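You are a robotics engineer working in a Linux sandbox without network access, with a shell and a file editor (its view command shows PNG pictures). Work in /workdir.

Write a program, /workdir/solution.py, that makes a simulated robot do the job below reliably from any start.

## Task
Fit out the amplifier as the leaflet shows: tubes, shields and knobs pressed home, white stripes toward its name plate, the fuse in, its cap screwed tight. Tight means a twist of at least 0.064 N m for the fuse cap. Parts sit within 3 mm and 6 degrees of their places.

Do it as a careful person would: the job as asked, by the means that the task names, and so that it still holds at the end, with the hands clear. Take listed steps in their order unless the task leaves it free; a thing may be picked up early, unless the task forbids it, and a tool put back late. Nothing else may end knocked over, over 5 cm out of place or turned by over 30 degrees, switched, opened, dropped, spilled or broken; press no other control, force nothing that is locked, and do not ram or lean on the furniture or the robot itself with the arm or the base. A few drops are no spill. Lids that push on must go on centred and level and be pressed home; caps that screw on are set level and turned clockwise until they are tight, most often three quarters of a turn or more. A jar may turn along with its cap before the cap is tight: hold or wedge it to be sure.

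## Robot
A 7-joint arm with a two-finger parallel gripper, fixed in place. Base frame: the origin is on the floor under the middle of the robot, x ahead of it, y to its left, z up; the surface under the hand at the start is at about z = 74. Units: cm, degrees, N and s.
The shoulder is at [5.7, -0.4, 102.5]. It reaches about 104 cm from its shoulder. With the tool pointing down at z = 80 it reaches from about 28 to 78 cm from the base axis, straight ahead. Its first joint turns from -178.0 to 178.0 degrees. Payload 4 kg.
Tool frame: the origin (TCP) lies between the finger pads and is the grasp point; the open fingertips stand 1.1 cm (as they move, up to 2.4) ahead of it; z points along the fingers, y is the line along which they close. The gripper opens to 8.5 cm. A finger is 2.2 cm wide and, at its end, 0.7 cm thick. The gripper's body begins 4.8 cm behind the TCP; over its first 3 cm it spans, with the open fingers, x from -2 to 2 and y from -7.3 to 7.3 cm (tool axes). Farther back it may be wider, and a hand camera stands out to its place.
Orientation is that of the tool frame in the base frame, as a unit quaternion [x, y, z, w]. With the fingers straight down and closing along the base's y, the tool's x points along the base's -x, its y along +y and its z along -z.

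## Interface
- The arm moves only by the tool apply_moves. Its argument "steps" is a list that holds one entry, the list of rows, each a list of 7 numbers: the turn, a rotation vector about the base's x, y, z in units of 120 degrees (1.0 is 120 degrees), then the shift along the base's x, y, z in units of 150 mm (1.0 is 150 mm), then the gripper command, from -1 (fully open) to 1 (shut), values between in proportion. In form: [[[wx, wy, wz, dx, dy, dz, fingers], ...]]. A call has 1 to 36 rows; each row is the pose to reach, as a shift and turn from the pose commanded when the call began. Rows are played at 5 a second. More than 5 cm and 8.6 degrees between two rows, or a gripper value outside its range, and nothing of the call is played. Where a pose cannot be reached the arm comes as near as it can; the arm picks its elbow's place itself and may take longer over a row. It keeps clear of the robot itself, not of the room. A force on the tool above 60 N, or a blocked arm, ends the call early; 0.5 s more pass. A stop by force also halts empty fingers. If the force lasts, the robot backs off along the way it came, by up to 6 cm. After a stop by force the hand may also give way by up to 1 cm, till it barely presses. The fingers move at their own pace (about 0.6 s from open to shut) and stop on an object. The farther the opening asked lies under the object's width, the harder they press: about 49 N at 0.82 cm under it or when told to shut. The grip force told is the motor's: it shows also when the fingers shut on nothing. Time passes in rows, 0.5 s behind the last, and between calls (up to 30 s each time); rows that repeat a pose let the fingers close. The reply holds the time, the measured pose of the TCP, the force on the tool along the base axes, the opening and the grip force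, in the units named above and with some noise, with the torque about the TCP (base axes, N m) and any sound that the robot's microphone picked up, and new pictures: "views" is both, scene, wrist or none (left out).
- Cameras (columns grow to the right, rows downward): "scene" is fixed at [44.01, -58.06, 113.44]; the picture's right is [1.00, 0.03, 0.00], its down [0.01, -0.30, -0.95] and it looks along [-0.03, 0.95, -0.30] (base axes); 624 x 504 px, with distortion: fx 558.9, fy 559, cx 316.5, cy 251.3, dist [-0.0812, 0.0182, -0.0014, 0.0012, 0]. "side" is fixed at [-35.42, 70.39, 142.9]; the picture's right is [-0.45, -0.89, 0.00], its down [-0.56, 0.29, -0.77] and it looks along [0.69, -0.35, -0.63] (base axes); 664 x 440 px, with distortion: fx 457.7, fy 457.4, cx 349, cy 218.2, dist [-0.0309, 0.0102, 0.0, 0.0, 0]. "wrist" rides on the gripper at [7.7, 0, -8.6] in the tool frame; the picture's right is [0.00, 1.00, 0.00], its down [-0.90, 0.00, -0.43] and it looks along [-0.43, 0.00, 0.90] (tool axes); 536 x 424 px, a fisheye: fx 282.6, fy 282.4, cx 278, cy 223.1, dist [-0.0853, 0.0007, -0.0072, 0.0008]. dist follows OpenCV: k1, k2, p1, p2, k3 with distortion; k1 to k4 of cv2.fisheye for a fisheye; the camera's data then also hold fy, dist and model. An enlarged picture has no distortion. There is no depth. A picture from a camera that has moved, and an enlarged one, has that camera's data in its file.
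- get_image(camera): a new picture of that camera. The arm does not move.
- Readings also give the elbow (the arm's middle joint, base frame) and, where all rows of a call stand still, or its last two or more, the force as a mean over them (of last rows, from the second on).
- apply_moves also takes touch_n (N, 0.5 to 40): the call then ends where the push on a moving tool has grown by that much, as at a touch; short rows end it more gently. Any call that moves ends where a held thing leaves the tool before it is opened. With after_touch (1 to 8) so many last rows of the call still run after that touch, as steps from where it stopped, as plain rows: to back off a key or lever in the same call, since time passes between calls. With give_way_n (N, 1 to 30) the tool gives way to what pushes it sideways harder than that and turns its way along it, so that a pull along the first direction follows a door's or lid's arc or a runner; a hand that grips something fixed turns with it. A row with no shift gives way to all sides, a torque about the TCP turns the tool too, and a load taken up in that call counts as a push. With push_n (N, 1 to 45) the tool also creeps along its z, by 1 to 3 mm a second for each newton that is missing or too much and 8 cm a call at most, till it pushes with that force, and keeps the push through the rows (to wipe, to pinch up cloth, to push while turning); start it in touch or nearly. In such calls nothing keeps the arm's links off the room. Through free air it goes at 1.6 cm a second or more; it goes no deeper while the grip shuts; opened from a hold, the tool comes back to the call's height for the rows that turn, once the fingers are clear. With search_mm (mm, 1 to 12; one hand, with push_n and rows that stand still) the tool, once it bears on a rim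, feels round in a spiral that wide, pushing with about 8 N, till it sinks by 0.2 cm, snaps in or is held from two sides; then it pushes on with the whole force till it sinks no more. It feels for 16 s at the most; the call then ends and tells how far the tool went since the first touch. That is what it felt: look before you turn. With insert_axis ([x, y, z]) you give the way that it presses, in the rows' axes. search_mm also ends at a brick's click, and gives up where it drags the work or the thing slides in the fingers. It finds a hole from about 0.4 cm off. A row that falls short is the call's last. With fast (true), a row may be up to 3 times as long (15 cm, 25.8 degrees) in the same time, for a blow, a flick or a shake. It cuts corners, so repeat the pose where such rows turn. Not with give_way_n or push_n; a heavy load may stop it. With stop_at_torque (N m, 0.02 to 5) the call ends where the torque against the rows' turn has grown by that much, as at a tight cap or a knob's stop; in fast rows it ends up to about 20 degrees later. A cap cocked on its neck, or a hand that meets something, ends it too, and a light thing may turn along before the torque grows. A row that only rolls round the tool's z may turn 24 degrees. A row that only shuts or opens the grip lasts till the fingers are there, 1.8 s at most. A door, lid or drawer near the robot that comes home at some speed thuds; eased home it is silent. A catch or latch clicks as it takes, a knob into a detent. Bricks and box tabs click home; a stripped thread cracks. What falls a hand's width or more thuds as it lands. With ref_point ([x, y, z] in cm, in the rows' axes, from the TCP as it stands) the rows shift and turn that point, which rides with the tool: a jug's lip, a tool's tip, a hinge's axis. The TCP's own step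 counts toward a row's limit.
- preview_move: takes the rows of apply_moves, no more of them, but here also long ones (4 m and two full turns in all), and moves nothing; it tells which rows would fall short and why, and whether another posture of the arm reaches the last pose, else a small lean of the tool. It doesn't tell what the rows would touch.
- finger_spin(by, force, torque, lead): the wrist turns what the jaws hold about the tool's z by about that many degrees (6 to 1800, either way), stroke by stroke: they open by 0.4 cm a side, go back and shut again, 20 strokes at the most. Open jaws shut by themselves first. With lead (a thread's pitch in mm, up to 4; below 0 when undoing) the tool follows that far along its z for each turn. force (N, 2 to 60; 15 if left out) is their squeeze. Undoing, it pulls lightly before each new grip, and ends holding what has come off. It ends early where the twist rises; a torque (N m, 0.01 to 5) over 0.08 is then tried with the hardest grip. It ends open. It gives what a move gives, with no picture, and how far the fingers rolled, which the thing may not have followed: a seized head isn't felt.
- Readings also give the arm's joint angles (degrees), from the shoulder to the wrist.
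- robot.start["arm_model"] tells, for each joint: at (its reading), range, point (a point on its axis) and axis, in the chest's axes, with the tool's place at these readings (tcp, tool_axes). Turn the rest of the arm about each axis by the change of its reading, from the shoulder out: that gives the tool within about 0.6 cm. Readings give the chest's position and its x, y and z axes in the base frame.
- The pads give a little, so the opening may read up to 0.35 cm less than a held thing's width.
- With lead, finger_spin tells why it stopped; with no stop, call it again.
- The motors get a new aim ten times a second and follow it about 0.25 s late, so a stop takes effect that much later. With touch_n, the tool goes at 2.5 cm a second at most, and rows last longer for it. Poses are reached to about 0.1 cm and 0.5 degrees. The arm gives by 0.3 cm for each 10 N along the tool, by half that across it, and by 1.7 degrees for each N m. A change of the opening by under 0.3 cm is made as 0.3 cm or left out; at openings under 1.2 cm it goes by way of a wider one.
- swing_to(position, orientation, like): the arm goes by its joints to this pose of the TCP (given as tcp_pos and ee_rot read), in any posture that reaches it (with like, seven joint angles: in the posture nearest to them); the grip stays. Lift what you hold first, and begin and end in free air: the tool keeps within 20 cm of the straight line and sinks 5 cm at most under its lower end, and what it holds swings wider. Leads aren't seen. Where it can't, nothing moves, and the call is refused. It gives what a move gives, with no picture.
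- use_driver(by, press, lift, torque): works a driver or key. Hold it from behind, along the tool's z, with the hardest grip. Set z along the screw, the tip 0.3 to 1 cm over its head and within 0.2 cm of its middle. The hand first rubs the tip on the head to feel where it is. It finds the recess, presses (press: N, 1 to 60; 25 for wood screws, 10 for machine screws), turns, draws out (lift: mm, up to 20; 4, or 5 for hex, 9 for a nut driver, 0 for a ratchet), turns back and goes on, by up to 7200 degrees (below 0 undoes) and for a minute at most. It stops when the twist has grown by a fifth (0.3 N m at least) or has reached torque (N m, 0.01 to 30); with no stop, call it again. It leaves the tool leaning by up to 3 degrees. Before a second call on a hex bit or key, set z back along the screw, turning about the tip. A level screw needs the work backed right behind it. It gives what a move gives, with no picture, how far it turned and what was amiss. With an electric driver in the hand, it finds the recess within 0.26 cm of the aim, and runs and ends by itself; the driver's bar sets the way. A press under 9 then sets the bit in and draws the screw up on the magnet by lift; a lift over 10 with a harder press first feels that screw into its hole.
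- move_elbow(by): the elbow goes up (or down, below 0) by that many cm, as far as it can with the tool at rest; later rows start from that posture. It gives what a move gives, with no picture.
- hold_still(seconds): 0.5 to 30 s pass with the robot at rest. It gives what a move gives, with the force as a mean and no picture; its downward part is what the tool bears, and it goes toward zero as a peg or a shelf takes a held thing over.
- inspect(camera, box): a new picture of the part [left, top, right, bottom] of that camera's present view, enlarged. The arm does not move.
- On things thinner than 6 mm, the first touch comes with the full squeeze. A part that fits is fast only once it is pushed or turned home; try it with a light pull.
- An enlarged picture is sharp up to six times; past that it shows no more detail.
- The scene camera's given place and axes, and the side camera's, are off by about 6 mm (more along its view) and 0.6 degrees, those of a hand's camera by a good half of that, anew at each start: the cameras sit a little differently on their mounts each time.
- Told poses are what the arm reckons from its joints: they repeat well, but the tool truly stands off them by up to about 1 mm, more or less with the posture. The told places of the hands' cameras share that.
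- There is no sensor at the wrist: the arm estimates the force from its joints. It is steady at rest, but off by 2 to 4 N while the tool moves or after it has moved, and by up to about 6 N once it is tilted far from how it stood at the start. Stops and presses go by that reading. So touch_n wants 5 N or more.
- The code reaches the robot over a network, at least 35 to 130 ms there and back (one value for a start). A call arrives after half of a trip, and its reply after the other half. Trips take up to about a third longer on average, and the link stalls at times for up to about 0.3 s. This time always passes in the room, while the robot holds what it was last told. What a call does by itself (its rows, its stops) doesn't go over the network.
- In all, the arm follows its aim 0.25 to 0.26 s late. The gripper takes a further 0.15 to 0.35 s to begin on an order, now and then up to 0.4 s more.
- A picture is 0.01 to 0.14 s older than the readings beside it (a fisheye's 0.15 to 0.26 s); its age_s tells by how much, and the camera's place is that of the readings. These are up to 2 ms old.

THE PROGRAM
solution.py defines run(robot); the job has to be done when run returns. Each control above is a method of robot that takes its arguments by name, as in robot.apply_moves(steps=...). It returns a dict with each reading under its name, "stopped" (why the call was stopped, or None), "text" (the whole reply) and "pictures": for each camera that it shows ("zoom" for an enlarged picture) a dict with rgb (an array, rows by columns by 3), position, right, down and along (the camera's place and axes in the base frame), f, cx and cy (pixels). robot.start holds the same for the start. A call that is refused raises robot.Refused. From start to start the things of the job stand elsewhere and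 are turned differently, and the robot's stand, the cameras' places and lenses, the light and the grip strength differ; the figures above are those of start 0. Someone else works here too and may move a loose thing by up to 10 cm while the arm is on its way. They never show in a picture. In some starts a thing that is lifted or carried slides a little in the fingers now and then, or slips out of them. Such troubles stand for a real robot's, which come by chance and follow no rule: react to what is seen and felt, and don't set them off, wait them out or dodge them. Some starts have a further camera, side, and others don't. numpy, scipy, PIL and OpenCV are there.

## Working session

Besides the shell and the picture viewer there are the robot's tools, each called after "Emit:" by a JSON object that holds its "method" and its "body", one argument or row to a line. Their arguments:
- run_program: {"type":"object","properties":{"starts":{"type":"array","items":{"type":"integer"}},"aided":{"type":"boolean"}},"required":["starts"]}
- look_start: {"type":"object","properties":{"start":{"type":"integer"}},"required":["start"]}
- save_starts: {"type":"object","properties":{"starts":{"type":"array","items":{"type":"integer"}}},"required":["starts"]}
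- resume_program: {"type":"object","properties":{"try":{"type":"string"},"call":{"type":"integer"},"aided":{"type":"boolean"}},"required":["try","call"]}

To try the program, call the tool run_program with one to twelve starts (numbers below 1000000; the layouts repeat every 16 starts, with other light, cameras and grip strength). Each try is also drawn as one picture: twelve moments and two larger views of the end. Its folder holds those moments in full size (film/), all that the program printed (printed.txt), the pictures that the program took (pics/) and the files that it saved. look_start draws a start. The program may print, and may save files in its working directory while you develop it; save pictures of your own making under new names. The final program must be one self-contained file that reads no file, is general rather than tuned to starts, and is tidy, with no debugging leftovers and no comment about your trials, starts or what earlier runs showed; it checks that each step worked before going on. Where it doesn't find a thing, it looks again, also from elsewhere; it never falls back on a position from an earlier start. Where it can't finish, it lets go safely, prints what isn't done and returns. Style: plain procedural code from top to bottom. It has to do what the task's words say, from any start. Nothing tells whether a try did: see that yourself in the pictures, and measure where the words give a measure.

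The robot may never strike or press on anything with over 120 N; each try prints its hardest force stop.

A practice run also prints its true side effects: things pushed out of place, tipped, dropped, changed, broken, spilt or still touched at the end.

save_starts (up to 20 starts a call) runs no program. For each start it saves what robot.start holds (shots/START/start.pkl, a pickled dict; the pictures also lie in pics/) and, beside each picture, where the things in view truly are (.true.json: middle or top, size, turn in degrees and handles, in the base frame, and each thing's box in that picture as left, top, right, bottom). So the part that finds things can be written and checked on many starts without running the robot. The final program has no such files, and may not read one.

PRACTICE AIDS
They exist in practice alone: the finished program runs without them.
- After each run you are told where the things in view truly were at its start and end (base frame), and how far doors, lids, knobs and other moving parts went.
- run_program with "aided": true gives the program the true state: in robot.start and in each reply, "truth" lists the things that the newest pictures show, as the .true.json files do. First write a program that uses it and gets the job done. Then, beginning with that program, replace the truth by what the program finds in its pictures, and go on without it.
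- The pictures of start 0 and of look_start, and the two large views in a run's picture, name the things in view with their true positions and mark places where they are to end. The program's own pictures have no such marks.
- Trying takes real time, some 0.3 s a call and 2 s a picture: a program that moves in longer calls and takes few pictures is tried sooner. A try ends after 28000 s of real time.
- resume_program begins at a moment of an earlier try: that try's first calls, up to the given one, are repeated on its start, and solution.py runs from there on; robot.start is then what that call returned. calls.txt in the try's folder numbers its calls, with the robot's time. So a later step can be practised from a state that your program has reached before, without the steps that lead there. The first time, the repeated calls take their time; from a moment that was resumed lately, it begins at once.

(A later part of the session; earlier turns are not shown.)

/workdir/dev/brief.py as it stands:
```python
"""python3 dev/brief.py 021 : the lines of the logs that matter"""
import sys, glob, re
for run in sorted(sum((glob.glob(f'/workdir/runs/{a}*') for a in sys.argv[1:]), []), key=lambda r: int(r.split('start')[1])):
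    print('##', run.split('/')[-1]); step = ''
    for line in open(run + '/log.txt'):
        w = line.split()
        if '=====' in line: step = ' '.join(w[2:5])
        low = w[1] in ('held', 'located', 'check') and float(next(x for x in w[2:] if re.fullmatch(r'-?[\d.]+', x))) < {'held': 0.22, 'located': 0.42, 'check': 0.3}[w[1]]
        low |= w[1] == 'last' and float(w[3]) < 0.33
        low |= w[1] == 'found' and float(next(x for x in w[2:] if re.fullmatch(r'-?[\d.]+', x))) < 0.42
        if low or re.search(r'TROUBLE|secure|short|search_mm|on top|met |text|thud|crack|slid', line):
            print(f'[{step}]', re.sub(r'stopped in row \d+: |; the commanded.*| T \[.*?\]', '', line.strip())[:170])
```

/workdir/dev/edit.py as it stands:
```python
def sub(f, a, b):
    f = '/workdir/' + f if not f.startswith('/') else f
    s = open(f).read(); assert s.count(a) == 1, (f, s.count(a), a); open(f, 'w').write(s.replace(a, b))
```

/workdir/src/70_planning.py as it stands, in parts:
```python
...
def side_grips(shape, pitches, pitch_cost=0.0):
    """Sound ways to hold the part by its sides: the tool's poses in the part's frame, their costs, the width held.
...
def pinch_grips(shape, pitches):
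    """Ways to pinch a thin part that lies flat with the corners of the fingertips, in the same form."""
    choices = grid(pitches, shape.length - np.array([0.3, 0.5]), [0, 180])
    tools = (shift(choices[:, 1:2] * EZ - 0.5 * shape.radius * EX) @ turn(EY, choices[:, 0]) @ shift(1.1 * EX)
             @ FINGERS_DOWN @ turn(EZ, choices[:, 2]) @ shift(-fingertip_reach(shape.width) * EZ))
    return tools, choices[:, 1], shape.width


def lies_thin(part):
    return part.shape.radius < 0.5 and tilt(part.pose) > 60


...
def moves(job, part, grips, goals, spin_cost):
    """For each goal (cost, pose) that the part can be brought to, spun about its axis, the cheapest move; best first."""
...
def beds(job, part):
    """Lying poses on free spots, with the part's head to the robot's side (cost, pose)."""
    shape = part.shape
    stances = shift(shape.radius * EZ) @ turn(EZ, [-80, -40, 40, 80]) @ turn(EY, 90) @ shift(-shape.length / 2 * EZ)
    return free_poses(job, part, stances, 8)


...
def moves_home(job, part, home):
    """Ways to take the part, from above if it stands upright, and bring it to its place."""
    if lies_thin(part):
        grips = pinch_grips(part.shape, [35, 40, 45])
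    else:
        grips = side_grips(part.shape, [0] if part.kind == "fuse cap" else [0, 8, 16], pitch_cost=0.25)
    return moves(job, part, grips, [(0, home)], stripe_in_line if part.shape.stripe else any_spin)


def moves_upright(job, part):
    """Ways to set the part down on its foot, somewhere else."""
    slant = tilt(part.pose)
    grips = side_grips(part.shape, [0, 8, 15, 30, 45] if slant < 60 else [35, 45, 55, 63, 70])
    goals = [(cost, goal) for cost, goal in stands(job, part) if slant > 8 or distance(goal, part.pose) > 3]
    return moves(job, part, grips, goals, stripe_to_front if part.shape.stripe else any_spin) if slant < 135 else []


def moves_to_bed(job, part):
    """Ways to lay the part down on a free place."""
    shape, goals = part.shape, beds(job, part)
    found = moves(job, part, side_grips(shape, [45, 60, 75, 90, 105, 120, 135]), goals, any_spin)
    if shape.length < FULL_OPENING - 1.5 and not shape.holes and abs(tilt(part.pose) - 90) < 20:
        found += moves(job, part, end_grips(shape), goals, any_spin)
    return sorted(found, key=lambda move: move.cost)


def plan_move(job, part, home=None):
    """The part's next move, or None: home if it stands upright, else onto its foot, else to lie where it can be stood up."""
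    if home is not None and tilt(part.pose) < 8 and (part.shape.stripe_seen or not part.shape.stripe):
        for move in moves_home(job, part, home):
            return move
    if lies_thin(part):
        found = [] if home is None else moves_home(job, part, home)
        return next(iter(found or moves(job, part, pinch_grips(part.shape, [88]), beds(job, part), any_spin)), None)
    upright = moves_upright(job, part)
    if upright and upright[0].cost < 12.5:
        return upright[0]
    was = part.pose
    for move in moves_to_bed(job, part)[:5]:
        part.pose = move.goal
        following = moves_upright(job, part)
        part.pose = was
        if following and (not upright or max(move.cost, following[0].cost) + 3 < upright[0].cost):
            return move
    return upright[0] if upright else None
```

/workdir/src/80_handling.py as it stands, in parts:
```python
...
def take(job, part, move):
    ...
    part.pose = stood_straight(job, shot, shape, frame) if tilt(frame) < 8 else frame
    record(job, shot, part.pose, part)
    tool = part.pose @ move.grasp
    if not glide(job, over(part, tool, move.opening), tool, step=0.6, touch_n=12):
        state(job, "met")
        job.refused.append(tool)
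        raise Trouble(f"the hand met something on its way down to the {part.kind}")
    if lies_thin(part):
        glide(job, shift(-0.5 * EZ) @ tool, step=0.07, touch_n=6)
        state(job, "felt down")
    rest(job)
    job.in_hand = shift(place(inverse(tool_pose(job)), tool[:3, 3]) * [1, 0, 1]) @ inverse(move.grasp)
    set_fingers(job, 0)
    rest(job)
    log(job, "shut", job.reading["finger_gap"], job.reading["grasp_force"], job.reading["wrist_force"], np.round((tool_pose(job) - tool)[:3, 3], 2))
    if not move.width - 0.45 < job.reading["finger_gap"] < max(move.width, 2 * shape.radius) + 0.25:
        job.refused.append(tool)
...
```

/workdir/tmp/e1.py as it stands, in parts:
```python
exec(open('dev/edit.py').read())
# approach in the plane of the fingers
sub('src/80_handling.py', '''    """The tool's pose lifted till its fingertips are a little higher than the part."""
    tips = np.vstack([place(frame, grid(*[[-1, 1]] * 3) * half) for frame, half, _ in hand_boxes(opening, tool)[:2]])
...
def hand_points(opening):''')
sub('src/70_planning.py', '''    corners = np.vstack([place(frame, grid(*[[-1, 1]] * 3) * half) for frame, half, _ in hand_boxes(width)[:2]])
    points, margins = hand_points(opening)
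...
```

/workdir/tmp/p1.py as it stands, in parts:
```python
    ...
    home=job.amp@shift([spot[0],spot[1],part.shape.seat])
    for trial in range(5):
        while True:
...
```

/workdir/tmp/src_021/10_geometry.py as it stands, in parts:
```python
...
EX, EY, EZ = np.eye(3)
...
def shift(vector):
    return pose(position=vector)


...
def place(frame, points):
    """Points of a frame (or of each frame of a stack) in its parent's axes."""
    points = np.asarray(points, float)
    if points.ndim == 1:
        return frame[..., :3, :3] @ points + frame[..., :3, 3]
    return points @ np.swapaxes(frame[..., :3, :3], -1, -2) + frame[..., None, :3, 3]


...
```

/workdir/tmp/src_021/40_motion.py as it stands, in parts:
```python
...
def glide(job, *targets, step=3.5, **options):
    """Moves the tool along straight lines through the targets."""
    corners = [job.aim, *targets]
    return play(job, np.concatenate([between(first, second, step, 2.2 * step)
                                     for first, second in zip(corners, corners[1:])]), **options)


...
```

```bash
cd /workdir && cat > tmp/e2.py <<'EOF'
exec(open('dev/edit.py').read())
sub('src/70_planning.py', '''    if lies_thin(part):
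        found = [] if home is None else moves_home(job, part, home)
        return next(iter(found or moves(job, part, pinch_grips(part.shape, [88]), beds(job, part), any_spin)), None)
    upright = moves_upright(job, part)
''', '''    upright = moves_upright(job, part, home)
''')
sub('src/70_planning.py', "following = moves_upright(job, part)", "following = moves_upright(job, part, home)")
sub('src/70_planning.py', '''def moves_upright(job, part):
    """Ways to set the part down on its foot, somewhere else."""
''', '''def moves_upright(job, part, home):
    """Ways to set the part down on its foot, somewhere else; a thin one goes straight to its place."""
    if lies_thin(part):
        return [] if home is None else moves_home(job, part, home)
''')
sub('src/70_planning.py', '''    found = moves(job, part, side_grips(shape, [45, 60, 75, 90, 105, 120, 135]), goals, any_spin)
''', '''    grips = pinch_grips(shape, [88]) if lies_thin(part) else side_grips(shape, [45, 60, 75, 90, 105, 120, 135])
    found = moves(job, part, grips, goals, any_spin)
''')
sub('src/70_planning.py', "- 0.5 * shape.radius * EX)", "- 0.25 * shape.radius * EX)")
sub('src/80_handling.py', "glide(job, shift(-0.5 * EZ) @ tool, step=0.07, touch_n=6)", "glide(job, shift(-0.6 * EZ) @ tool, step=0.07, touch_n=6)")
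EOF
python3 tmp/e2.py && ./build.sh dev/common.py; sed -i "s/for kind,spot in (('fuse',FUSE_HOLDER),.*/for kind,spot in (('fuse',FUSE_HOLDER),):/; s/range(5)/range(9)/" tmp/p1.py; timeout 500 python3 -u tmp/p1.py | sed 's/np.float64//g'
```

```text
021_start17 fuse [  9. -10.] 15 [(88, (8.3), [26.0, 1.0, 76.0], 90), (40, (7.8), [-12.0, -5.0, 80.0], 0)] 0.4
021_start17 fuse [-33.   7.] 329 [(45, (7.6), [-12.0, -5.0, 80.0], 0)] 0.0
021_start17 fuse [7. 5.] 196 [None] 0.1
021_start17 fuse [30.  7.] 1 [(88, (8.0), [28.0, 1.0, 76.0], 90), (40, (7.8), [-12.0, -5.0, 80.0], 0)] 0.4
021_start17 fuse [ 24. -17.] 263 [(88, (9.1), [26.0, 1.0, 76.0], 90), (40, (7.8), [-12.0, -5.0, 80.0], 0)] 0.6
021_start17 fuse [-22.   9.] 195 [(45, (7.7), [-12.0, -5.0, 80.0], 0)] 0.1
021_start17 fuse [-26.   3.] 233 [(45, (10.4), [-12.0, -5.0, 80.0], 0)] 0.1
021_start17 fuse [ 8. -6.] 359 [None] 0.1
021_start17 fuse [33.  3.] 234 [(45, (9.8), [-12.0, -5.0, 80.0], 0)] 0.1
021_start23 fuse [13. -6.] 49 [None] 0.1
021_start23 fuse [15. -2.] 112 [(88, (15.1), [23.0, -7.0, 75.0], 90), (40, (9.2), [-12.0, -5.0, 80.0], 0)] 0.5
021_start23 fuse [-1. 10.] 336 [None] 0.1
021_start23 fuse [-10.  -0.] 116 [None] 0.1
021_start23 fuse [ 6. -8.] 141 [None] 0.1
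021_start23 fuse [ 27. -11.] 224 [(88, (8.9), [23.0, -5.0, 75.0], 90), (40, (8.1), [-12.0, -5.0, 80.0], 0)] 0.6
021_start23 fuse [-28.   8.] 283 [(88, (8.8), [-42.0, -9.0, 74.0], 90), (45, (9.5), [-12.0, -5.0, 80.0], 0)] 0.7
021_start23 fuse [-11. -13.] 162 [(88, (11.3), [-37.0, -8.0, 74.0], 90), (88, (8.9), [-43.0, -10.0, 74.0], 90), (45, (9.5), [-12.0, -5.0, 80.0], 0)] 1.0
021_start23 fuse [ 20. -11.] 19 [(88, (8.8), [23.0, -7.0, 75.0], 90), (40, (9.2), [-12.0, -5.0, 80.0], 0)] 0.6
021_start24 fuse [ -6. -12.] 33 [None] 0.1
021_start24 fuse [ 5. -9.] 242 [None] 0.1
021_start24 fuse [-20.  11.] 131 [None] 0.1
021_start24 fuse [-27.   2.] 334 [(88, (8.4), [26.0, -1.0, 76.0], 90), (40, (7.6), [-12.0, -5.0, 80.0], 0)] 0.4
021_start24 fuse [-4. 12.] 180 [None] 0.1
021_start24 fuse [-5.  1.] 358 [None] 0.1
021_start24 fuse [31. -4.] 273 [None] 0.1
021_start24 fuse [25. 12.] 345 [(88, (8.9), [26.0, -1.0, 76.0], 90), (40, (7.6), [-12.0, -5.0, 80.0], 0)] 0.5
021_start24 fuse [-24.  12.] 320 [None] 0.1
```

Emit:
{"method": "run_program", "body": {
  "starts": [26,28,29,31,34,35,36,39,42,44,45,47],
  "aided": true
}}

```text
start 26: the program ran to its end; ended at 1618 s after 832 calls; force stops 0; side effects: none; picture: runs/022_start26/film.png
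truly, at the start (base frame, cm): glass fuse middle [57.6, 11.7, 76.8], turned -45.0 degrees; rectifier tube middle [17.1, 71.4, 75.6], turned -4.0 degrees; black power tube middle [18.3, 45.5, 76.8], turned 137.0 degrees; black power tube middle [23.7, 66.8, 80.6], turned -45.0 degrees; small glass tube middle [18.0, 51.3, 78.7], turned -45.0 degrees; tube shield middle [63.2, 6.4, 76.0], turned -157.0 degrees; small glass tube middle [23.3, 56.6, 78.7], turned -45.0 degrees; tube shield middle [66.5, 15.4, 76.6], turned 95.0 degrees; small glass tube middle [28.6, 61.9, 78.7], turned -45.0 degrees; tube shield middle [50.9, 54.0, 75.4], turned -95.0 degrees; control knob middle [60.2, 13.4, 76.1], turned -138.0 degrees; control knob middle [58.7, 39.3, 76.1], turned -50.0 degrees; fuse cap middle [47.4, 15.9, 76.4], turned 131.0 degrees; amplifier chassis middle [40.6, 39.3, 81.2], turned -45.0 degrees; amplifier board middle [40.6, 39.3, 75.3], turned -45.0 degrees
truly, at the end (base frame, cm): rectifier tube middle [40.9, 46.9, 84.5], turned -45.0 degrees; black power tube middle [48.2, 39.5, 85.4], turned -44.0 degrees; black power tube middle [44.6, 43.2, 85.4], turned -42.0 degrees; small glass tube middle [35.5, 41.9, 83.2], turned -120.0 degrees; tube shield middle [43.3, 34.1, 83.4], turned 102.0 degrees; small glass tube middle [39.4, 38.0, 83.2], turned 165.0 degrees; tube shield middle [39.4, 38.0, 83.4], turned -16.0 degrees; small glass tube middle [43.3, 34.1, 83.2], turned -165.0 degrees; tube shield middle [35.5, 41.9, 83.4], turned -129.0 degrees; control knob middle [45.1, 24.7, 81.4], turned -45.0 degrees; control knob middle [40.5, 29.3, 81.4], turned -45.0 degrees; fuse cap middle [28.3, 44.6, 82.3], turned 2.0 degrees; amplifier chassis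 middle [40.7, 39.3, 81.2], turned -45.0 degrees; amplifier board middle [40.7, 39.3, 75.3], turned -45.0 degrees
The amplifier is fitted out.

start 28: the program ran to its end; ended at 1513 s after 758 calls; force stops 0; side effects: none; picture: runs/022_start28/film.png
truly, at the start (base frame, cm): glass fuse middle [39.0, -22.5, 76.8], turned -90.0 degrees; rectifier tube middle [49.6, 48.4, 75.6], turned 60.0 degrees; black power tube middle [33.1, 36.9, 76.8], turned 11.0 degrees; black power tube middle [54.0, 40.5, 80.6], turned -90.0 degrees; small glass tube middle [39.0, 33.5, 78.7], turned -90.0 degrees; tube shield middle [33.4, -16.7, 76.6], turned 177.0 degrees; small glass tube middle [46.5, 33.5, 78.7], turned -90.0 degrees; tube shield middle [44.4, -23.4, 76.6], turned -19.0 degrees; small glass tube middle [54.0, 33.5, 78.7], turned -90.0 degrees; tube shield middle [64.1, -16.4, 75.4], turned 2.0 degrees; control knob middle [41.0, -16.6, 76.1], turned 175.0 degrees; control knob middle [62.6, 5.4, 74.9], turned -101.0 degrees; fuse cap middle [33.5, -25.6, 76.3], turned -29.0 degrees; amplifier chassis middle [46.5, 9.0, 81.2], turned -90.0 degrees; amplifier board middle [46.5, 9.0, 75.3], turned -90.0 degrees; amplifier leaflet middle [79.5, 15.5, 87.3], turned -91.0 degrees
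truly, at the end (base frame, cm): rectifier tube middle [52.0, 14.2, 84.5], turned -91.0 degrees; black power tube middle [52.0, 3.8, 85.4], turned -90.0 degrees; black power tube middle [52.0, 9.0, 85.4], turned -90.0 degrees; small glass tube middle [44.7, 9.0, 83.2], turned 0.0 degrees; tube shield middle [44.7, 14.5, 83.4], turned 0.0 degrees; small glass tube middle [44.7, 14.5, 83.2], turned 165.0 degrees; tube shield middle [44.7, 9.0, 83.4], turned 149.0 degrees; small glass tube middle [44.7, 3.5, 83.2], turned 107.0 degrees; tube shield middle [44.7, 3.5, 83.4], turned -52.0 degrees; control knob middle [39.3, -4.5, 81.4], turned -90.0 degrees; control knob middle [39.3, 2.0, 81.4], turned -90.0 degrees; fuse cap middle [41.5, 21.5, 82.3], turned 4.0 degrees; amplifier chassis middle [46.5, 9.0, 81.2], turned -90.0 degrees; amplifier board middle [46.5, 9.0, 75.3], turned -90.0 degrees
The amplifier is fitted out.

start 29: the program ran to its end; ended at 1634 s after 883 calls; force stops 0; side effects: none; picture: runs/022_start29/film.png
truly, at the start (base frame, cm): rectifier tube middle [18.6, 71.5, 75.6], turned 141.0 degrees; black power tube middle [10.3, 50.6, 76.8], turned -134.0 degrees; black power tube middle [23.7, 66.8, 80.6], turned -45.0 degrees; small glass tube middle [18.0, 51.3, 78.7], turned -45.0 degrees; tube shield middle [38.4, 22.8, 76.6], turned 83.0 degrees; small glass tube middle [23.3, 56.6, 78.7], turned -45.0 degrees; tube shield middle [31.3, 30.5, 76.6], turned 45.0 degrees; small glass tube middle [28.6, 61.9, 78.7], turned -45.0 degrees; tube shield middle [61.5, 45.1, 75.4], turned -134.0 degrees; control knob middle [49.1, 18.3, 76.1], turned 69.0 degrees; control knob middle [54.0, 47.8, 75.5], turned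 44.0 degrees; fuse cap middle [67.4, -2.4, 75.2], turned 136.0 degrees
truly, at the end (base frame, cm): rectifier tube middle [40.9, 46.9, 84.5], turned -45.0 degrees; black power tube middle [48.2, 39.5, 85.4], turned -45.0 degrees; black power tube middle [44.6, 43.2, 85.4], turned -45.0 degrees; small glass tube middle [35.5, 41.9, 83.2], turned -90.0 degrees; tube shield middle [39.4, 38.0, 83.4], turned 15.0 degrees; small glass tube middle [39.4, 38.0, 83.2], turned -90.0 degrees; tube shield middle [35.5, 41.9, 83.4], turned 16.0 degrees; small glass tube middle [43.3, 34.1, 83.2], turned -90.0 degrees; tube shield middle [43.3, 34.1, 83.4], turned -162.0 degrees; control knob middle [40.5, 29.2, 81.4], turned -45.0 degrees; control knob middle [45.2, 24.7, 81.4], turned -45.0 degrees; fuse cap middle [28.3, 44.6, 82.3], turned 20.0 degrees; amplifier chassis middle [40.7, 39.3, 81.2], turned -45.0 degrees; amplifier board middle [40.7, 39.3, 75.3], turned -45.0 degrees
Setback: the power tube slipped out of the fingers.
Setback: the power tube slipped out of the fingers.
The amplifier is fitted out.

start 31: the program ran to its end; ended at 1657 s after 895 calls; force stops 0; side effects: none; picture: runs/022_start31/film.png
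truly, at the start (base frame, cm): glass fuse middle [47.0, 15.2, 76.8], turned -45.0 degrees; rectifier tube middle [7.2, 77.6, 75.6], turned 111.0 degrees; black power tube middle [-5.6, 57.1, 76.5], turned 158.0 degrees; black power tube middle [13.1, 70.4, 80.6], turned -45.0 degrees; small glass tube middle [7.4, 54.8, 78.7], turned -45.0 degrees; tube shield middle [32.9, 21.0, 76.6], turned 101.0 degrees; small glass tube middle [12.7, 60.1, 78.7], turned -45.0 degrees; tube shield middle [37.0, 14.7, 76.4], turned -87.0 degrees; small glass tube middle [18.0, 65.4, 78.7], turned -45.0 degrees; tube shield middle [54.4, 32.8, 76.6], turned -143.0 degrees; control knob middle [42.9, 19.0, 76.1], turned -62.0 degrees; control knob middle [62.6, 36.0, 74.9], turned -121.0 degrees; fuse cap middle [48.8, 7.8, 75.5], turned -35.0 degrees
truly, at the end (base frame, cm): rectifier tube middle [30.3, 50.4, 84.5], turned -45.0 degrees; black power tube middle [37.6, 43.0, 85.4], turned -45.0 degrees; black power tube middle [34.0, 46.7, 85.4], turned -45.0 degrees; small glass tube middle [28.8, 41.5, 83.2], turned 102.0 degrees; tube shield middle [24.9, 45.4, 83.4], turned -75.0 degrees; small glass tube middle [24.9, 45.4, 83.2], turned -165.0 degrees; tube shield middle [28.8, 41.5, 83.4], turned 164.0 degrees; small glass tube middle [32.7, 37.7, 83.2], turned 75.0 degrees; tube shield middle [32.7, 37.7, 83.4], turned -144.0 degrees; control knob middle [29.9, 32.8, 81.4], turned -45.0 degrees; control knob middle [34.5, 28.2, 81.4], turned -45.0 degrees; fuse cap middle [17.7, 48.1, 82.3], turned 33.0 degrees; amplifier chassis middle [30.1, 42.8, 81.2], turned -45.0 degrees; amplifier board middle [30.1, 42.8, 75.3], turned -45.0 degrees
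Setback: the shield slipped out of the fingers.
The amplifier is fitted out.

start 34: the program ran to its end; ended at 1524 s after 783 calls; force stops 0; side effects: none; picture: runs/022_start34/film.png
truly, at the start (base frame, cm): glass fuse middle [47.0, 15.2, 76.8], turned -45.0 degrees; rectifier tube middle [2.5, 74.9, 75.6], turned -61.0 degrees; black power tube middle [-11.8, 66.3, 75.6], turned -30.0 degrees; black power tube middle [13.1, 70.4, 80.6], turned -45.0 degrees; small glass tube middle [7.4, 54.8, 78.7], turned -45.0 degrees; tube shield middle [42.0, 10.9, 76.6], turned 163.0 degrees; small glass tube middle [12.7, 60.1, 78.7], turned -45.0 degrees; tube shield middle [47.4, 25.5, 78.4], turned -45.0 degrees; small glass tube middle [18.0, 65.4, 78.7], turned -45.0 degrees; tube shield middle [53.2, 33.6, 76.6], turned -110.0 degrees; control knob middle [37.5, 16.1, 76.1], turned -93.0 degrees; control knob middle [56.3, 23.3, 76.1], turned -51.0 degrees; fuse cap middle [43.3, 21.2, 76.3], turned -135.0 degrees; amplifier chassis middle [30.1, 42.8, 81.2], turned -45.0 degrees; amplifier board middle [30.1, 42.8, 75.3], turned -45.0 degrees
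truly, at the end (base frame, cm): rectifier tube middle [30.3, 50.4, 84.5], turned -44.0 degrees; black power tube middle [37.6, 43.0, 85.4], turned -43.0 degrees; black power tube middle [34.0, 46.7, 85.4], turned -46.0 degrees; small glass tube middle [28.8, 41.5, 83.2], turned 75.0 degrees; tube shield middle [28.8, 41.5, 83.4], turned 178.0 degrees; small glass tube middle [24.9, 45.4, 83.2], turned -45.0 degrees; tube shield middle [24.9, 45.4, 83.4], turned 15.0 degrees; small glass tube middle [32.7, 37.7, 83.2], turned -45.0 degrees; tube shield middle [32.7, 37.7, 83.4], turned -169.0 degrees; control knob middle [29.9, 32.8, 81.4], turned -45.0 degrees; control knob middle [34.5, 28.2, 81.4], turned -45.0 degrees; fuse cap middle [17.7, 48.1, 82.3], turned -65.0 degrees; amplifier chassis middle [30.1, 42.8, 81.2], turned -45.0 degrees; amplifier board middle [30.1, 42.8, 75.3], turned -45.0 degrees
The amplifier is fitted out.

start 35: the program ran to its end; ended at 1553 s after 813 calls; force stops 0; side effects: none; picture: runs/022_start35/film.png
truly, at the start (base frame, cm): glass fuse middle [47.0, 15.2, 76.8], turned -45.0 degrees; rectifier tube middle [4.5, 75.1, 75.6], turned -114.0 degrees; black power tube middle [6.5, 48.5, 76.8], turned -120.0 degrees; black power tube middle [13.1, 70.4, 80.6], turned -45.0 degrees; small glass tube middle [7.4, 54.8, 78.7], turned -45.0 degrees; tube shield middle [26.0, 28.6, 76.6], turned 30.0 degrees; small glass tube middle [12.7, 60.1, 78.7], turned -45.0 degrees; tube shield middle [44.4, 10.4, 76.6], turned 136.0 degrees; small glass tube middle [18.0, 65.4, 78.7], turned -45.0 degrees; tube shield middle [54.5, 34.7, 76.6], turned 40.0 degrees; control knob middle [37.5, 15.6,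 76.1], turned -65.0 degrees; control knob middle [59.9, 37.6, 74.9], turned -120.0 degrees; fuse cap middle [30.5, 23.2, 76.3], turned -37.0 degrees; amplifier chassis middle [30.0, 42.8, 81.2], turned -45.0 degrees; amplifier board middle [30.0, 42.8, 75.3], turned -45.0 degrees; amplifier leaflet middle [46.4, 66.7, 87.3], turned -52.0 degrees
truly, at the end (base frame, cm): rectifier tube middle [30.3, 50.4, 84.5], turned -45.0 degrees; black power tube middle [37.6, 43.1, 85.4], turned -46.0 degrees; black power tube middle [33.9, 46.7, 85.4], turned -46.0 degrees; small glass tube middle [28.8, 41.6, 83.2], turned 60.0 degrees; tube shield middle [24.9, 45.4, 83.4], turned 109.0 degrees; small glass tube middle [24.9, 45.4, 83.2], turned -120.0 degrees; tube shield middle [32.7, 37.7, 83.4], turned -165.0 degrees; small glass tube middle [32.7, 37.7, 83.2], turned 90.0 degrees; tube shield middle [28.8, 41.6, 83.4], turned 167.0 degrees; control knob middle [29.9, 32.8, 81.4], turned -45.0 degrees; control knob middle [34.5, 28.2, 81.4], turned -45.0 degrees; fuse cap middle [17.7, 48.1, 82.3], turned -149.0 degrees; amplifier chassis middle [30.1, 42.8, 81.2], turned -45.0 degrees; amplifier board middle [30.1, 42.8, 75.3], turned -45.0 degrees
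The amplifier is fitted out.

start 36: the program did not end by itself; ended at 80 s after 57 calls; force stops 0; side effects: none; picture: runs/022_start36/film.png
truly, at the start (base frame, cm): glass fuse middle [47.0, 15.2, 76.8], turned -45.0 degrees; rectifier tube middle [4.4, 76.5, 75.6], turned 121.0 degrees; black power tube middle [-9.5, 69.2, 75.6], turned 138.0 degrees; black power tube middle [13.1, 70.4, 80.6], turned -45.0 degrees; small glass tube middle [7.4, 54.8, 78.7], turned -45.0 degrees; tube shield middle [45.7, 22.7, 76.6], turned -44.0 degrees; small glass tube middle [12.7, 60.1, 78.7], turned -45.0 degrees; tube shield middle [36.8, 16.6, 76.6], turned 14.0 degrees; small glass tube middle [18.0, 65.4, 78.7], turned -45.0 degrees; tube shield middle [42.4, 58.0, 75.4], turned -108.0 degrees; control knob middle [28.8, 20.9, 75.1], turned 112.0 degrees; control knob middle [47.4, 47.5, 74.9], turned -157.0 degrees; fuse cap middle [53.4, 23.1, 76.3], turned 9.0 degrees; amplifier chassis middle [30.0, 42.8, 81.2], turned -45.0 degrees; amplifier board middle [30.0, 42.8, 75.3], turned -45.0 degrees
truly, at the end (base frame, cm): glass fuse middle [47.0, 15.2, 76.8], turned -45.0 degrees; rectifier tube middle [4.4, 76.5, 75.6], turned 121.0 degrees; black power tube middle [-9.5, 69.2, 75.6], turned 138.0 degrees; black power tube middle [13.1, 70.4, 80.6], turned -45.0 degrees; small glass tube middle [7.4, 54.8, 78.7], turned -45.0 degrees; tube shield middle [45.7, 22.7, 76.6], turned -44.0 degrees; small glass tube middle [12.7, 60.1, 78.7], turned -45.0 degrees; tube shield middle [36.8, 16.6, 76.6], turned 14.0 degrees; small glass tube middle [18.0, 65.4, 78.7], turned -45.0 degrees; tube shield middle [42.4, 58.0,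 75.4], turned -108.0 degrees; control knob middle [28.8, 20.9, 75.1], turned 112.0 degrees; control knob middle [47.4, 47.5, 74.9], turned -157.0 degrees; fuse cap middle [53.4, 23.1, 76.3], turned 9.0 degrees; orange t-shirt middle [80.6, 19.2, 77.6], its own corners (two of the hem, then the upper outer ends) [[86.6, 13.9, 74.5], [80.9, 18.4, 74.5], [84.1, 29.6, 74.5], [79.1, 9.9, 74.5]], the middle of its top edge [76.3, 26.7, 74.9], 20% lying open; shirt basket middle [81.5, 19.6, 78.5], turned 45.0 degrees

start 39: the program ran to its end; ended at 1819 s after 977 calls; force stops 0; side effects: none; picture: runs/022_start39/film.png
truly, at the start (base frame, cm): glass fuse middle [4.6, -57.6, 76.8], turned -135.0 degrees; rectifier tube middle [65.9, -19.4, 75.6], turned -159.0 degrees; black power tube middle [57.9, 4.3, 75.6], turned -123.0 degrees; black power tube middle [59.8, -23.7, 80.6], turned -135.0 degrees; small glass tube middle [44.2, -18.0, 78.7], turned -135.0 degrees; tube shield middle [13.6, -39.7, 76.6], turned -24.0 degrees; small glass tube middle [49.5, -23.3, 78.7], turned -135.0 degrees; tube shield middle [14.4, -54.4, 76.6], turned 102.0 degrees; small glass tube middle [54.8, -28.6, 78.7], turned -135.0 degrees; tube shield middle [33.4, -59.1, 76.6], turned 27.0 degrees; control knob middle [1.4, -53.2, 76.1], turned 38.0 degrees; control knob middle [22.4, -76.3, 74.9], turned -114.0 degrees; fuse cap middle [2.0, -46.1, 75.5], turned 139.0 degrees; amplifier chassis middle [32.2, -40.7, 81.2], turned -135.0 degrees; amplifier board middle [32.2, -40.7, 75.3], turned -135.0 degrees
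truly, at the end (base frame, cm): rectifier tube middle [39.7, -40.9, 84.5], turned -135.0 degrees; black power tube middle [32.4, -48.3, 85.4], turned -135.0 degrees; black power tube middle [36.1, -44.6, 85.4], turned -136.0 degrees; small glass tube middle [34.8, -35.5, 83.2], turned -15.0 degrees; tube shield middle [34.8, -35.5, 83.4], turned 180.0 degrees; small glass tube middle [30.9, -39.4, 83.2], turned 90.0 degrees; tube shield middle [27.0, -43.3, 83.4], turned -102.0 degrees; small glass tube middle [27.0, -43.3, 83.2], turned 105.0 degrees; tube shield middle [30.9, -39.4, 83.4], turned -15.0 degrees; control knob middle [22.1, -40.6, 81.4], turned -137.0 degrees; control knob middle [17.5, -45.2, 81.4], turned -135.0 degrees; fuse cap middle [37.5, -28.3, 82.3], turned 5.0 degrees; amplifier chassis middle [32.2, -40.7, 81.2], turned -135.0 degrees; amplifier board middle [32.2, -40.7, 75.3], turned -135.0 degrees
Setback: the shield is not where it was.
Setback: the hand found no way to a pose.
Setback: the shield is not where it was.
Setback: the arm stopped on its way (the held thing left the tool; the commanded pose is now the measured one).
Setback: the shield slipped out of the fingers.
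Setback: the shield slipped out of the fingers.
The amplifier is fitted out.

start 42: the program ran to its end; ended at 1588 s after 862 calls; force stops 0; side effects: none; picture: runs/022_start42/film.png
truly, at the start (base frame, cm): glass fuse middle [57.6, 11.7, 76.8], turned -45.0 degrees; rectifier tube middle [17.1, 71.4, 75.6], turned -4.0 degrees; black power tube middle [18.3, 45.5, 76.8], turned 137.0 degrees; black power tube middle [23.7, 66.8, 80.6], turned -45.0 degrees; small glass tube middle [18.0, 51.3, 78.7], turned -45.0 degrees; tube shield middle [63.2, 6.4, 76.0], turned -157.0 degrees; small glass tube middle [23.3, 56.6, 78.7], turned -45.0 degrees; tube shield middle [66.5, 15.4, 76.6], turned 95.0 degrees; small glass tube middle [28.6, 61.9, 78.7], turned -45.0 degrees; tube shield middle [50.9, 54.0, 75.4], turned -95.0 degrees; control knob middle [60.2, 13.4, 76.1], turned -138.0 degrees; control knob middle [58.7, 39.3, 76.1], turned -50.0 degrees; fuse cap middle [47.4, 15.9, 76.4], turned 131.0 degrees; amplifier chassis middle [40.6, 39.3, 81.2], turned -45.0 degrees; amplifier board middle [40.6, 39.3, 75.3], turned -45.0 degrees
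truly, at the end (base frame, cm): rectifier tube middle [40.9, 46.8, 84.5], turned -46.0 degrees; black power tube middle [48.2, 39.5, 85.4], turned -46.0 degrees; black power tube middle [44.6, 43.2, 85.4], turned -45.0 degrees; small glass tube middle [35.5, 41.9, 83.2], turned -105.0 degrees; tube shield middle [43.3, 34.1, 83.4], turned 105.0 degrees; small glass tube middle [39.4, 38.0, 83.2], turned -135.0 degrees; tube shield middle [39.4, 38.0, 83.4], turned -15.0 degrees; small glass tube middle [43.3, 34.1, 83.2], turned -120.0 degrees; tube shield middle [35.5, 41.9, 83.4], turned -136.0 degrees; control knob middle [45.1, 24.6, 81.4], turned -45.0 degrees; control knob middle [40.5, 29.2, 81.4], turned -45.0 degrees; fuse cap middle [28.3, 44.6, 82.3], turned 170.0 degrees; amplifier chassis middle [40.7, 39.3, 81.2], turned -45.0 degrees; amplifier board middle [40.7, 39.3, 75.3], turned -45.0 degrees
The amplifier is fitted out.

start 44: the program ran to its end; ended at 1465 s after 751 calls; force stops 0; side effects: none; picture: runs/022_start44/film.png
truly, at the start (base frame, cm): rectifier tube middle [49.6, 48.4, 75.6], turned 60.0 degrees; black power tube middle [33.1, 36.9, 76.8], turned 11.0 degrees; black power tube middle [54.0, 40.5, 80.6], turned -90.0 degrees; small glass tube middle [39.0, 33.5, 78.7], turned -90.0 degrees; tube shield middle [33.4, -16.7, 76.6], turned 177.0 degrees; small glass tube middle [46.5, 33.5, 78.7], turned -90.0 degrees; tube shield middle [44.4, -23.4, 76.6], turned -19.0 degrees; small glass tube middle [54.0, 33.5, 78.7], turned -90.0 degrees; tube shield middle [64.1, -16.4, 75.4], turned 2.0 degrees; control knob middle [41.0, -16.6, 76.1], turned 175.0 degrees; control knob middle [62.6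, 5.4, 74.9], turned -101.0 degrees; fuse cap middle [33.5, -25.6, 76.3], turned -29.0 degrees; amplifier chassis middle [46.5, 9.0, 81.2], turned -90.0 degrees
truly, at the end (base frame, cm): rectifier tube middle [52.0, 14.2, 84.5], turned -88.0 degrees; black power tube middle [52.0, 3.8, 85.4], turned -90.0 degrees; black power tube middle [52.0, 9.0, 85.4], turned -91.0 degrees; small glass tube middle [44.7, 9.0, 83.2], turned 0.0 degrees; tube shield middle [44.7, 14.5, 83.4], turned 30.0 degrees; small glass tube middle [44.7, 14.5, 83.2], turned -105.0 degrees; tube shield middle [44.7, 9.0, 83.4], turned 147.0 degrees; small glass tube middle [44.7, 3.5, 83.2], turned 150.0 degrees; tube shield middle [44.7, 3.5, 83.4], turned -45.0 degrees; control knob middle [39.3, -4.5, 81.4], turned -90.0 degrees; control knob middle [39.3, 2.0, 81.4], turned -90.0 degrees; fuse cap middle [41.5, 21.5, 82.3], turned 171.0 degrees; amplifier chassis middle [46.5, 9.0, 81.2], turned -90.0 degrees; amplifier board middle [46.5, 9.0, 75.3], turned -90.0 degrees
The amplifier is fitted out.

start 45: the program ran to its end; ended at 1452 s after 886 calls; force stops 0; side effects: none; picture: runs/022_start45/film.png
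truly, at the start (base frame, cm): rectifier tube middle [18.6, 71.5, 75.6], turned 141.0 degrees; black power tube middle [10.3, 50.6, 76.8], turned -134.0 degrees; black power tube middle [23.7, 66.8, 80.6], turned -45.0 degrees; small glass tube middle [18.0, 51.3, 78.7], turned -45.0 degrees; tube shield middle [38.4, 22.8, 76.6], turned 83.0 degrees; small glass tube middle [23.3, 56.6, 78.7], turned -45.0 degrees; tube shield middle [31.3, 30.5, 76.6], turned 45.0 degrees; small glass tube middle [28.6, 61.9, 78.7], turned -45.0 degrees; tube shield middle [61.5, 45.1, 75.4], turned -134.0 degrees; control knob middle [49.1, 18.3, 76.1], turned 69.0 degrees; control knob middle [54.0, 47.8, 75.5], turned 44.0 degrees; fuse cap middle [67.4, -2.4, 75.2], turned 136.0 degrees; amplifier chassis middle [40.6, 39.3, 81.2], turned -45.0 degrees; amplifier board middle [40.6, 39.3, 75.3], turned -45.0 degrees
truly, at the end (base frame, cm): rectifier tube middle [40.9, 46.8, 84.5], turned -45.0 degrees; black power tube middle [44.5, 43.2, 85.4], turned -45.0 degrees; black power tube middle [48.2, 39.5, 85.4], turned -44.0 degrees; small glass tube middle [39.4, 38.0, 83.2], turned -105.0 degrees; tube shield middle [38.4, 22.8, 76.6], turned 83.0 degrees; small glass tube middle [35.5, 41.9, 83.2], turned -150.0 degrees; tube shield middle [31.3, 30.5, 76.6], turned 45.0 degrees; small glass tube middle [40.9, 63.5, 75.1], turned -153.0 degrees; tube shield middle [61.5, 45.1, 75.4], turned -134.0 degrees; control knob middle [49.1, 18.3, 76.1], turned 69.0 degrees; control knob middle [53.9, 47.9, 75.4], turned 43.0 degrees; fuse cap middle [67.4, -2.4, 75.2], turned 136.0 degrees; amplifier chassis middle [40.6, 39.3, 81.2], turned -45.0 degrees; amplifier board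 middle [40.6, 39.3, 75.3], turned -45.0 degrees
Setback: the small tube does not show under the hand.
Setback: the small tube is not where it was.
Setback: the small tube is not where it was.
Setback: the small tube is not where it was.
Setback: the small tube is not where it was.
Setback: the small tube is not where it was.
Setback: the small tube is not where it was.
Setback: the small tube is not where it was.
Setback: the small tube is not where it was.
Setback: the small tube is not where it was.
Setback: the small tube is not where it was.
Setback: the small tube is not where it was.
Setback: the small tube is not where it was.
Setback: the small tube is not where it was.
Setback: the small tube is not where it was.
Setback: the small tube is not where it was.
Stopped: no small tube could be found and fitted. Not fitted: small tube, shield, shield, shield, fuse, fuse cap, knob, knob.

start 47: the program ran to its end; ended at 1914 s after 1100 calls; force stops 0; side effects: none; picture: runs/022_start47/film.png
truly, at the start (base frame, cm): glass fuse middle [47.0, 15.2, 76.8], turned -45.0 degrees; rectifier tube middle [7.1, 77.6, 75.6], turned 111.0 degrees; black power tube middle [-5.6, 57.1, 76.5], turned 158.0 degrees; black power tube middle [13.1, 70.4, 80.6], turned -45.0 degrees; small glass tube middle [7.4, 54.8, 78.7], turned -45.0 degrees; tube shield middle [32.9, 21.0, 76.6], turned 101.0 degrees; small glass tube middle [12.7, 60.1, 78.7], turned -45.0 degrees; tube shield middle [36.9, 14.7, 76.4], turned -87.0 degrees; small glass tube middle [18.0, 65.4, 78.7], turned -45.0 degrees; tube shield middle [54.4, 32.9, 76.6], turned -143.0 degrees; control knob middle [42.8, 19.0, 76.1], turned -61.0 degrees; control knob middle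 [62.6, 36.0, 74.9], turned -121.0 degrees; fuse cap middle [48.8, 7.9, 75.5], turned -35.0 degrees; amplifier chassis middle [30.0, 42.8, 81.2], turned -45.0 degrees; amplifier board middle [30.0, 42.8, 75.3], turned -45.0 degrees
truly, at the end (base frame, cm): rectifier tube middle [30.3, 50.4, 84.5], turned -46.0 degrees; black power tube middle [37.6, 43.0, 85.4], turned -46.0 degrees; black power tube middle [33.9, 46.7, 85.4], turned -46.0 degrees; small glass tube middle [28.8, 41.6, 83.2], turned -60.0 degrees; tube shield middle [24.9, 45.4, 83.4], turned 45.0 degrees; small glass tube middle [24.9, 45.4, 83.2], turned -165.0 degrees; tube shield middle [28.8, 41.6, 83.4], turned 142.0 degrees; small glass tube middle [32.7, 37.7, 83.2], turned 15.0 degrees; tube shield middle [32.7, 37.7, 83.4], turned -136.0 degrees; control knob middle [29.9, 32.8, 81.4], turned -45.0 degrees; control knob middle [34.5, 28.2, 81.4], turned -45.0 degrees; fuse cap middle [17.7, 48.1, 82.3], turned 169.0 degrees; amplifier chassis middle [30.1, 42.8, 81.2], turned -45.0 degrees; amplifier board middle [30.0, 42.8, 75.3], turned -45.0 degrees
The amplifier is fitted out.
```

```bash
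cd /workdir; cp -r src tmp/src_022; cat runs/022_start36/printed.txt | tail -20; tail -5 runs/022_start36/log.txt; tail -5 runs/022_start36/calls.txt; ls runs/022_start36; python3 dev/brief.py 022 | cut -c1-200
```

```text
53 73.3 s hold_still
54 73.3 s inspect
55 79.0 s swing_to
56 80.1 s hold_still
57 80.2 s inspect
calls.txt
film
film.png
pics
printed.txt
solution.py
## 022_start26
[shield (-5.5, -1.8,] 803.6 located shield 0.07 0.11
## 022_start28
[] 87.4 found fuse 0.39 foot [31.49, -7.49, 75.2] tilt 0.2 az 127 spin 0.0
[power tube (0.0,] 373.1 nudged {'search_mm': 5} [0.1, 5.47, 80.93] F [1.7, 0.5, 9.8] gap 3.12 stop: None ['the tool went since the first touch: [-0.11, -0.14, -0.02]']
[shield (-5.5, -1.8,] 728.7 located shield 0.32 0.21
## 022_start29
[rectifier (-5.2, 5.5,] 263.4 located rectifier 0.21 0.05
[power tube (0.0,] 425.8 text ["joints allow a turn about the tool's z of: [300.0, -120.0]", 'the tool went since the first touch: [-0.17, 0.06, -0.83]', 'chest position: [0.02, 0.02, 102.4
[power tube (0.0,] 425.8 nudged {'search_mm': 5} [-0.16, 5.49, 80.9] F [-0.8, -0.4, -0.5] gap 3.13 stop: it sank and bears again, or is held from two sides
[power tube (5.2,] 477.4 text ['chest position: [0.02, 0.02, 102.49]', 'chest axes: [[1.0, 0.0, 0.0], [0.0, 1.0, 0.0], [0.0, 0.0, 1.0]]', 'the held thing left the tool
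[power tube (5.2,] 477.4 TROUBLE the power tube slipped out of the fingers
[power tube (5.2,] 521.6 text ['chest position: [0.02, 0.03, 102.49]', 'chest axes: [[1.0, 0.0, 0.0], [0.0, 1.0, -0.0001], [0.0, 0.0001, 1.0]]', 'the held thing left the tool
[power tube (5.2,] 521.6 TROUBLE the power tube slipped out of the fingers
[shield (-5.5, -1.8,] 826.1 located shield 0.26 0.08
## 022_start31
[] 82.1 found power tube 0.39 foot [-31.47, 7.43, 75.58] tilt 0.4 az 178 spin -0.0
[rectifier (-5.2, 5.5,] 274.6 located rectifier 0.11 0.13
[rectifier (-5.2, 5.5,] 341.0 located rectifier 0.4 0.08
[shield (-5.5, -1.8,] 812.1 TROUBLE the shield slipped out of the fingers
[shield (0.0, -1.8,] 986.9 located shield 0.14 0.2
## 022_start34
[] 84.6 found fuse 0.41 foot [31.51, -7.51, 75.2] tilt 0.1 az -62 spin 0.0
[] 168.2 found rectifier 0.41 foot [-43.32, -0.55, 75.58] tilt 89.6 az 73 spin 73.8
[secure ['shield']] 209.0 ===== secure ['shield']
[rectifier (-5.2, 5.5,] 289.1 short 0.27 [-0.2 -0.1 -0.2] chest axes: [[1.0, 0.0, 0.0], [0.0, 1.0, 0.0001], [0.0, -0.0001, 1.0]]
[rectifier (-5.2, 5.5,] 290.0 short 0.32 [-0.   0.2  0.4] chest axes: [[1.0, 0.0, 0.0], [0.0, 1.0, 0.0], [0.0, 0.0, 1.0]]
[rectifier (-5.2, 5.5,] 336.8 located rectifier 0.01 0.04
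[rectifier (-5.2, 5.5,] 381.0 located rectifier -0.09 0.07
[shield (5.5, -1.8,] 1034.6 located shield 0.39 0.18
## 022_start35
[shield (-5.5, -1.8,] 818.4 located shield 0.03 0.09
## 022_start36tail: cannot open 'runs/022_start36/log.txt' for reading: No such file or directory
Traceback (most recent call last):
  File "/workdir/dev/brief.py", line 5, in <module>
    for line in open(run + '/log.txt'):
                ~~~~^^^^^^^^^^^^^^^^^^
FileNotFoundError: [Errno 2] No such file or directory: '/workdir/runs/022_start36/log.txt'
```

```bash
cd /workdir && awk '$1>1200 && $1<1310' runs/022_start45/log.txt | cut -c1-200; echo; awk '$1<260' runs/022_start45/log.txt | cut -c1-160; ls runs/022_start45/*.pkl | tail -22 | head -8
```

```text
1201.5 check 0.53 [-0.06  0.1   0.06] 0.2 foot [-5.56, -1.7, 80.46] tilt 0.0 az 0 spin 0.0
1201.5 ===== small tube (0.0, -1.8, 81.1)
1201.5 move: pitch 0 cost 2.1 open 1.1 to [-0.  -1.8 80.4] tilt 0
1212.4 last look 0.65 [ 0.12  0.15 -0.  ] [-0. -0. -0.]
1212.4       truth: off [-0.04 -0.04  0.01] tilt 0 0 yaw -45 -45.0
1218.5 shut 2.03 47.7 [0.5, -1.0, 0.6] [-0.01 -0.   -0.03]
1220.8       truth: off [-0.03  0.05  0.02] tilt 0 0 yaw -45 -45.0
1220.8 held 0.54 foot [ 0.   -0.01  0.01] turn [ 0.1 -0.1  0. ]
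1225.6       truth: off [-0.01  0.06  0.  ] tilt 1 0 yaw -104 -105.0
1225.6 held 0.44 foot [-0.03 -0.01 -0.01] turn [ 0.  -0.5  0. ]
1230.3 touch [-0.01, -1.78, 80.54] F [2.0, -0.4, 2.2] T [0.18, 0.12, 0.2] gap 2.03 stop: stopped in row 14: the force on the tool changed by as much as was asked; the commanded pose now lies on the ro
1232.1 push 14 [-0.01, -1.7, 80.51] F [0.3, -1.7, 13.8] T [0.14, 0.2, 0.2] gap 2.03 stop: None []
1233.9 push 22 [-0.03, -1.72, 80.4] F [-2.1, -4.0, 23.2] T [0.0, 0.25, 0.13] gap 2.03 stop: None ['heard: snap']
1235.4 unloaded [-0.03, -1.72, 80.4] F [2.5, 1.6, 1.9] T [0.18, 0.11, -0.01] gap 2.03 stop: None []
1246.7 check 0.42 [-0.01  0.08  0.04] 0.3 foot [-0.01, -1.72, 80.44] tilt 0.0 az 0 spin 0.0
1246.7 ===== small tube (5.5, -1.8, 81.1)
1246.7 move: pitch 0 cost 2.0 open 1.1 to [ 5.5 -1.8 80.4] tilt 0
1258.3 last look 0.09 [-0.01 -0.05  0.  ] [ 0.  0. -0.]
1258.3 TROUBLE the small tube does not show under the hand
1268.3 located small tube 0.14 0.2
1268.3 TROUBLE the small tube is not where it was
1274.7 found small tube 0.61 foot [-24.5, 7.48, 75.9] tilt 0.2 az -80 spin 0.0
1280.8 located small tube 0.16 0.17
1280.8 TROUBLE the small tube is not where it was
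1287.3 found small tube 0.62 foot [-24.5, 7.48, 75.9] tilt 0.2 az -116 spin -0.0
1293.5 located small tube 0.12 0.23
1293.5 TROUBLE the small tube is not where it was
1299.9 found small tube 0.72 foot [-24.5, 7.5, 75.9] tilt 0.1 az -124 spin -0.0
1306.1 located small tube 0.16 0.17
1306.1 TROUBLE the small tube is not where it was

  77.8 found small tube 0.51 foot [-24.53, -7.45, 75.9] tilt 0.1 az -77 spin 0.0
  77.8 found small tube 0.45 foot [-24.51, 0.03, 75.9] tilt 0.6 az 22 spin -0.0
  77.8 found small tube 0.39 foot [-24.5, 7.53, 75.91] tilt 0.7 az 95 spin 0.0
  88.0 found fuse cap 0.65 foot [48.31, -12.31, 75.11] tilt 89.4 az 91 spin 91.1
 102.1 found knob 0.67 foot [20.67, -9.02, 75.17] tilt 0.8 az 112 spin 44.6
 129.5 found shield 0.6 foot [12.56, -11.42, 76.69] tilt 91.0 az -145 spin 35.3
 142.4 found shield 0.51 foot [-3.73, -12.87, 76.69] tilt 90.2 az 1 spin -179.8
 158.1 found knob 0.63 foot [3.3, 14.97, 74.66] tilt 32.0 az 78 spin 87.0
 171.2 found shield 0.65 foot [13.92, 18.91, 75.48] tilt 90.5 az -179 spin 0.2
 182.5 short 0.27 [ 0.1  0.1 -0.1] chest axes: [[1.0, 0.0, 0.0], [0.0, 1.0, 0.0], [0.0, 0.0, 1.0]]
 208.0 found rectifier 0.5 foot [-37.86, 3.47, 75.59] tilt 89.7 az 96 spin 96.5
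 219.3 found power tube 0.5 foot [-24.59, -13.04, 76.71] tilt 90.5 az -179 spin 2.4
runs/022_start45/state_0947.5.pkl
runs/022_start45/state_1015.3.pkl
runs/022_start45/state_1095.3.pkl
runs/022_start45/state_1151.2.pkl
runs/022_start45/state_1201.5.pkl
runs/022_start45/state_1246.7.pkl
runs/022_start45/state_1261.2.pkl
runs/022_start45/state_1274.7.pkl
```

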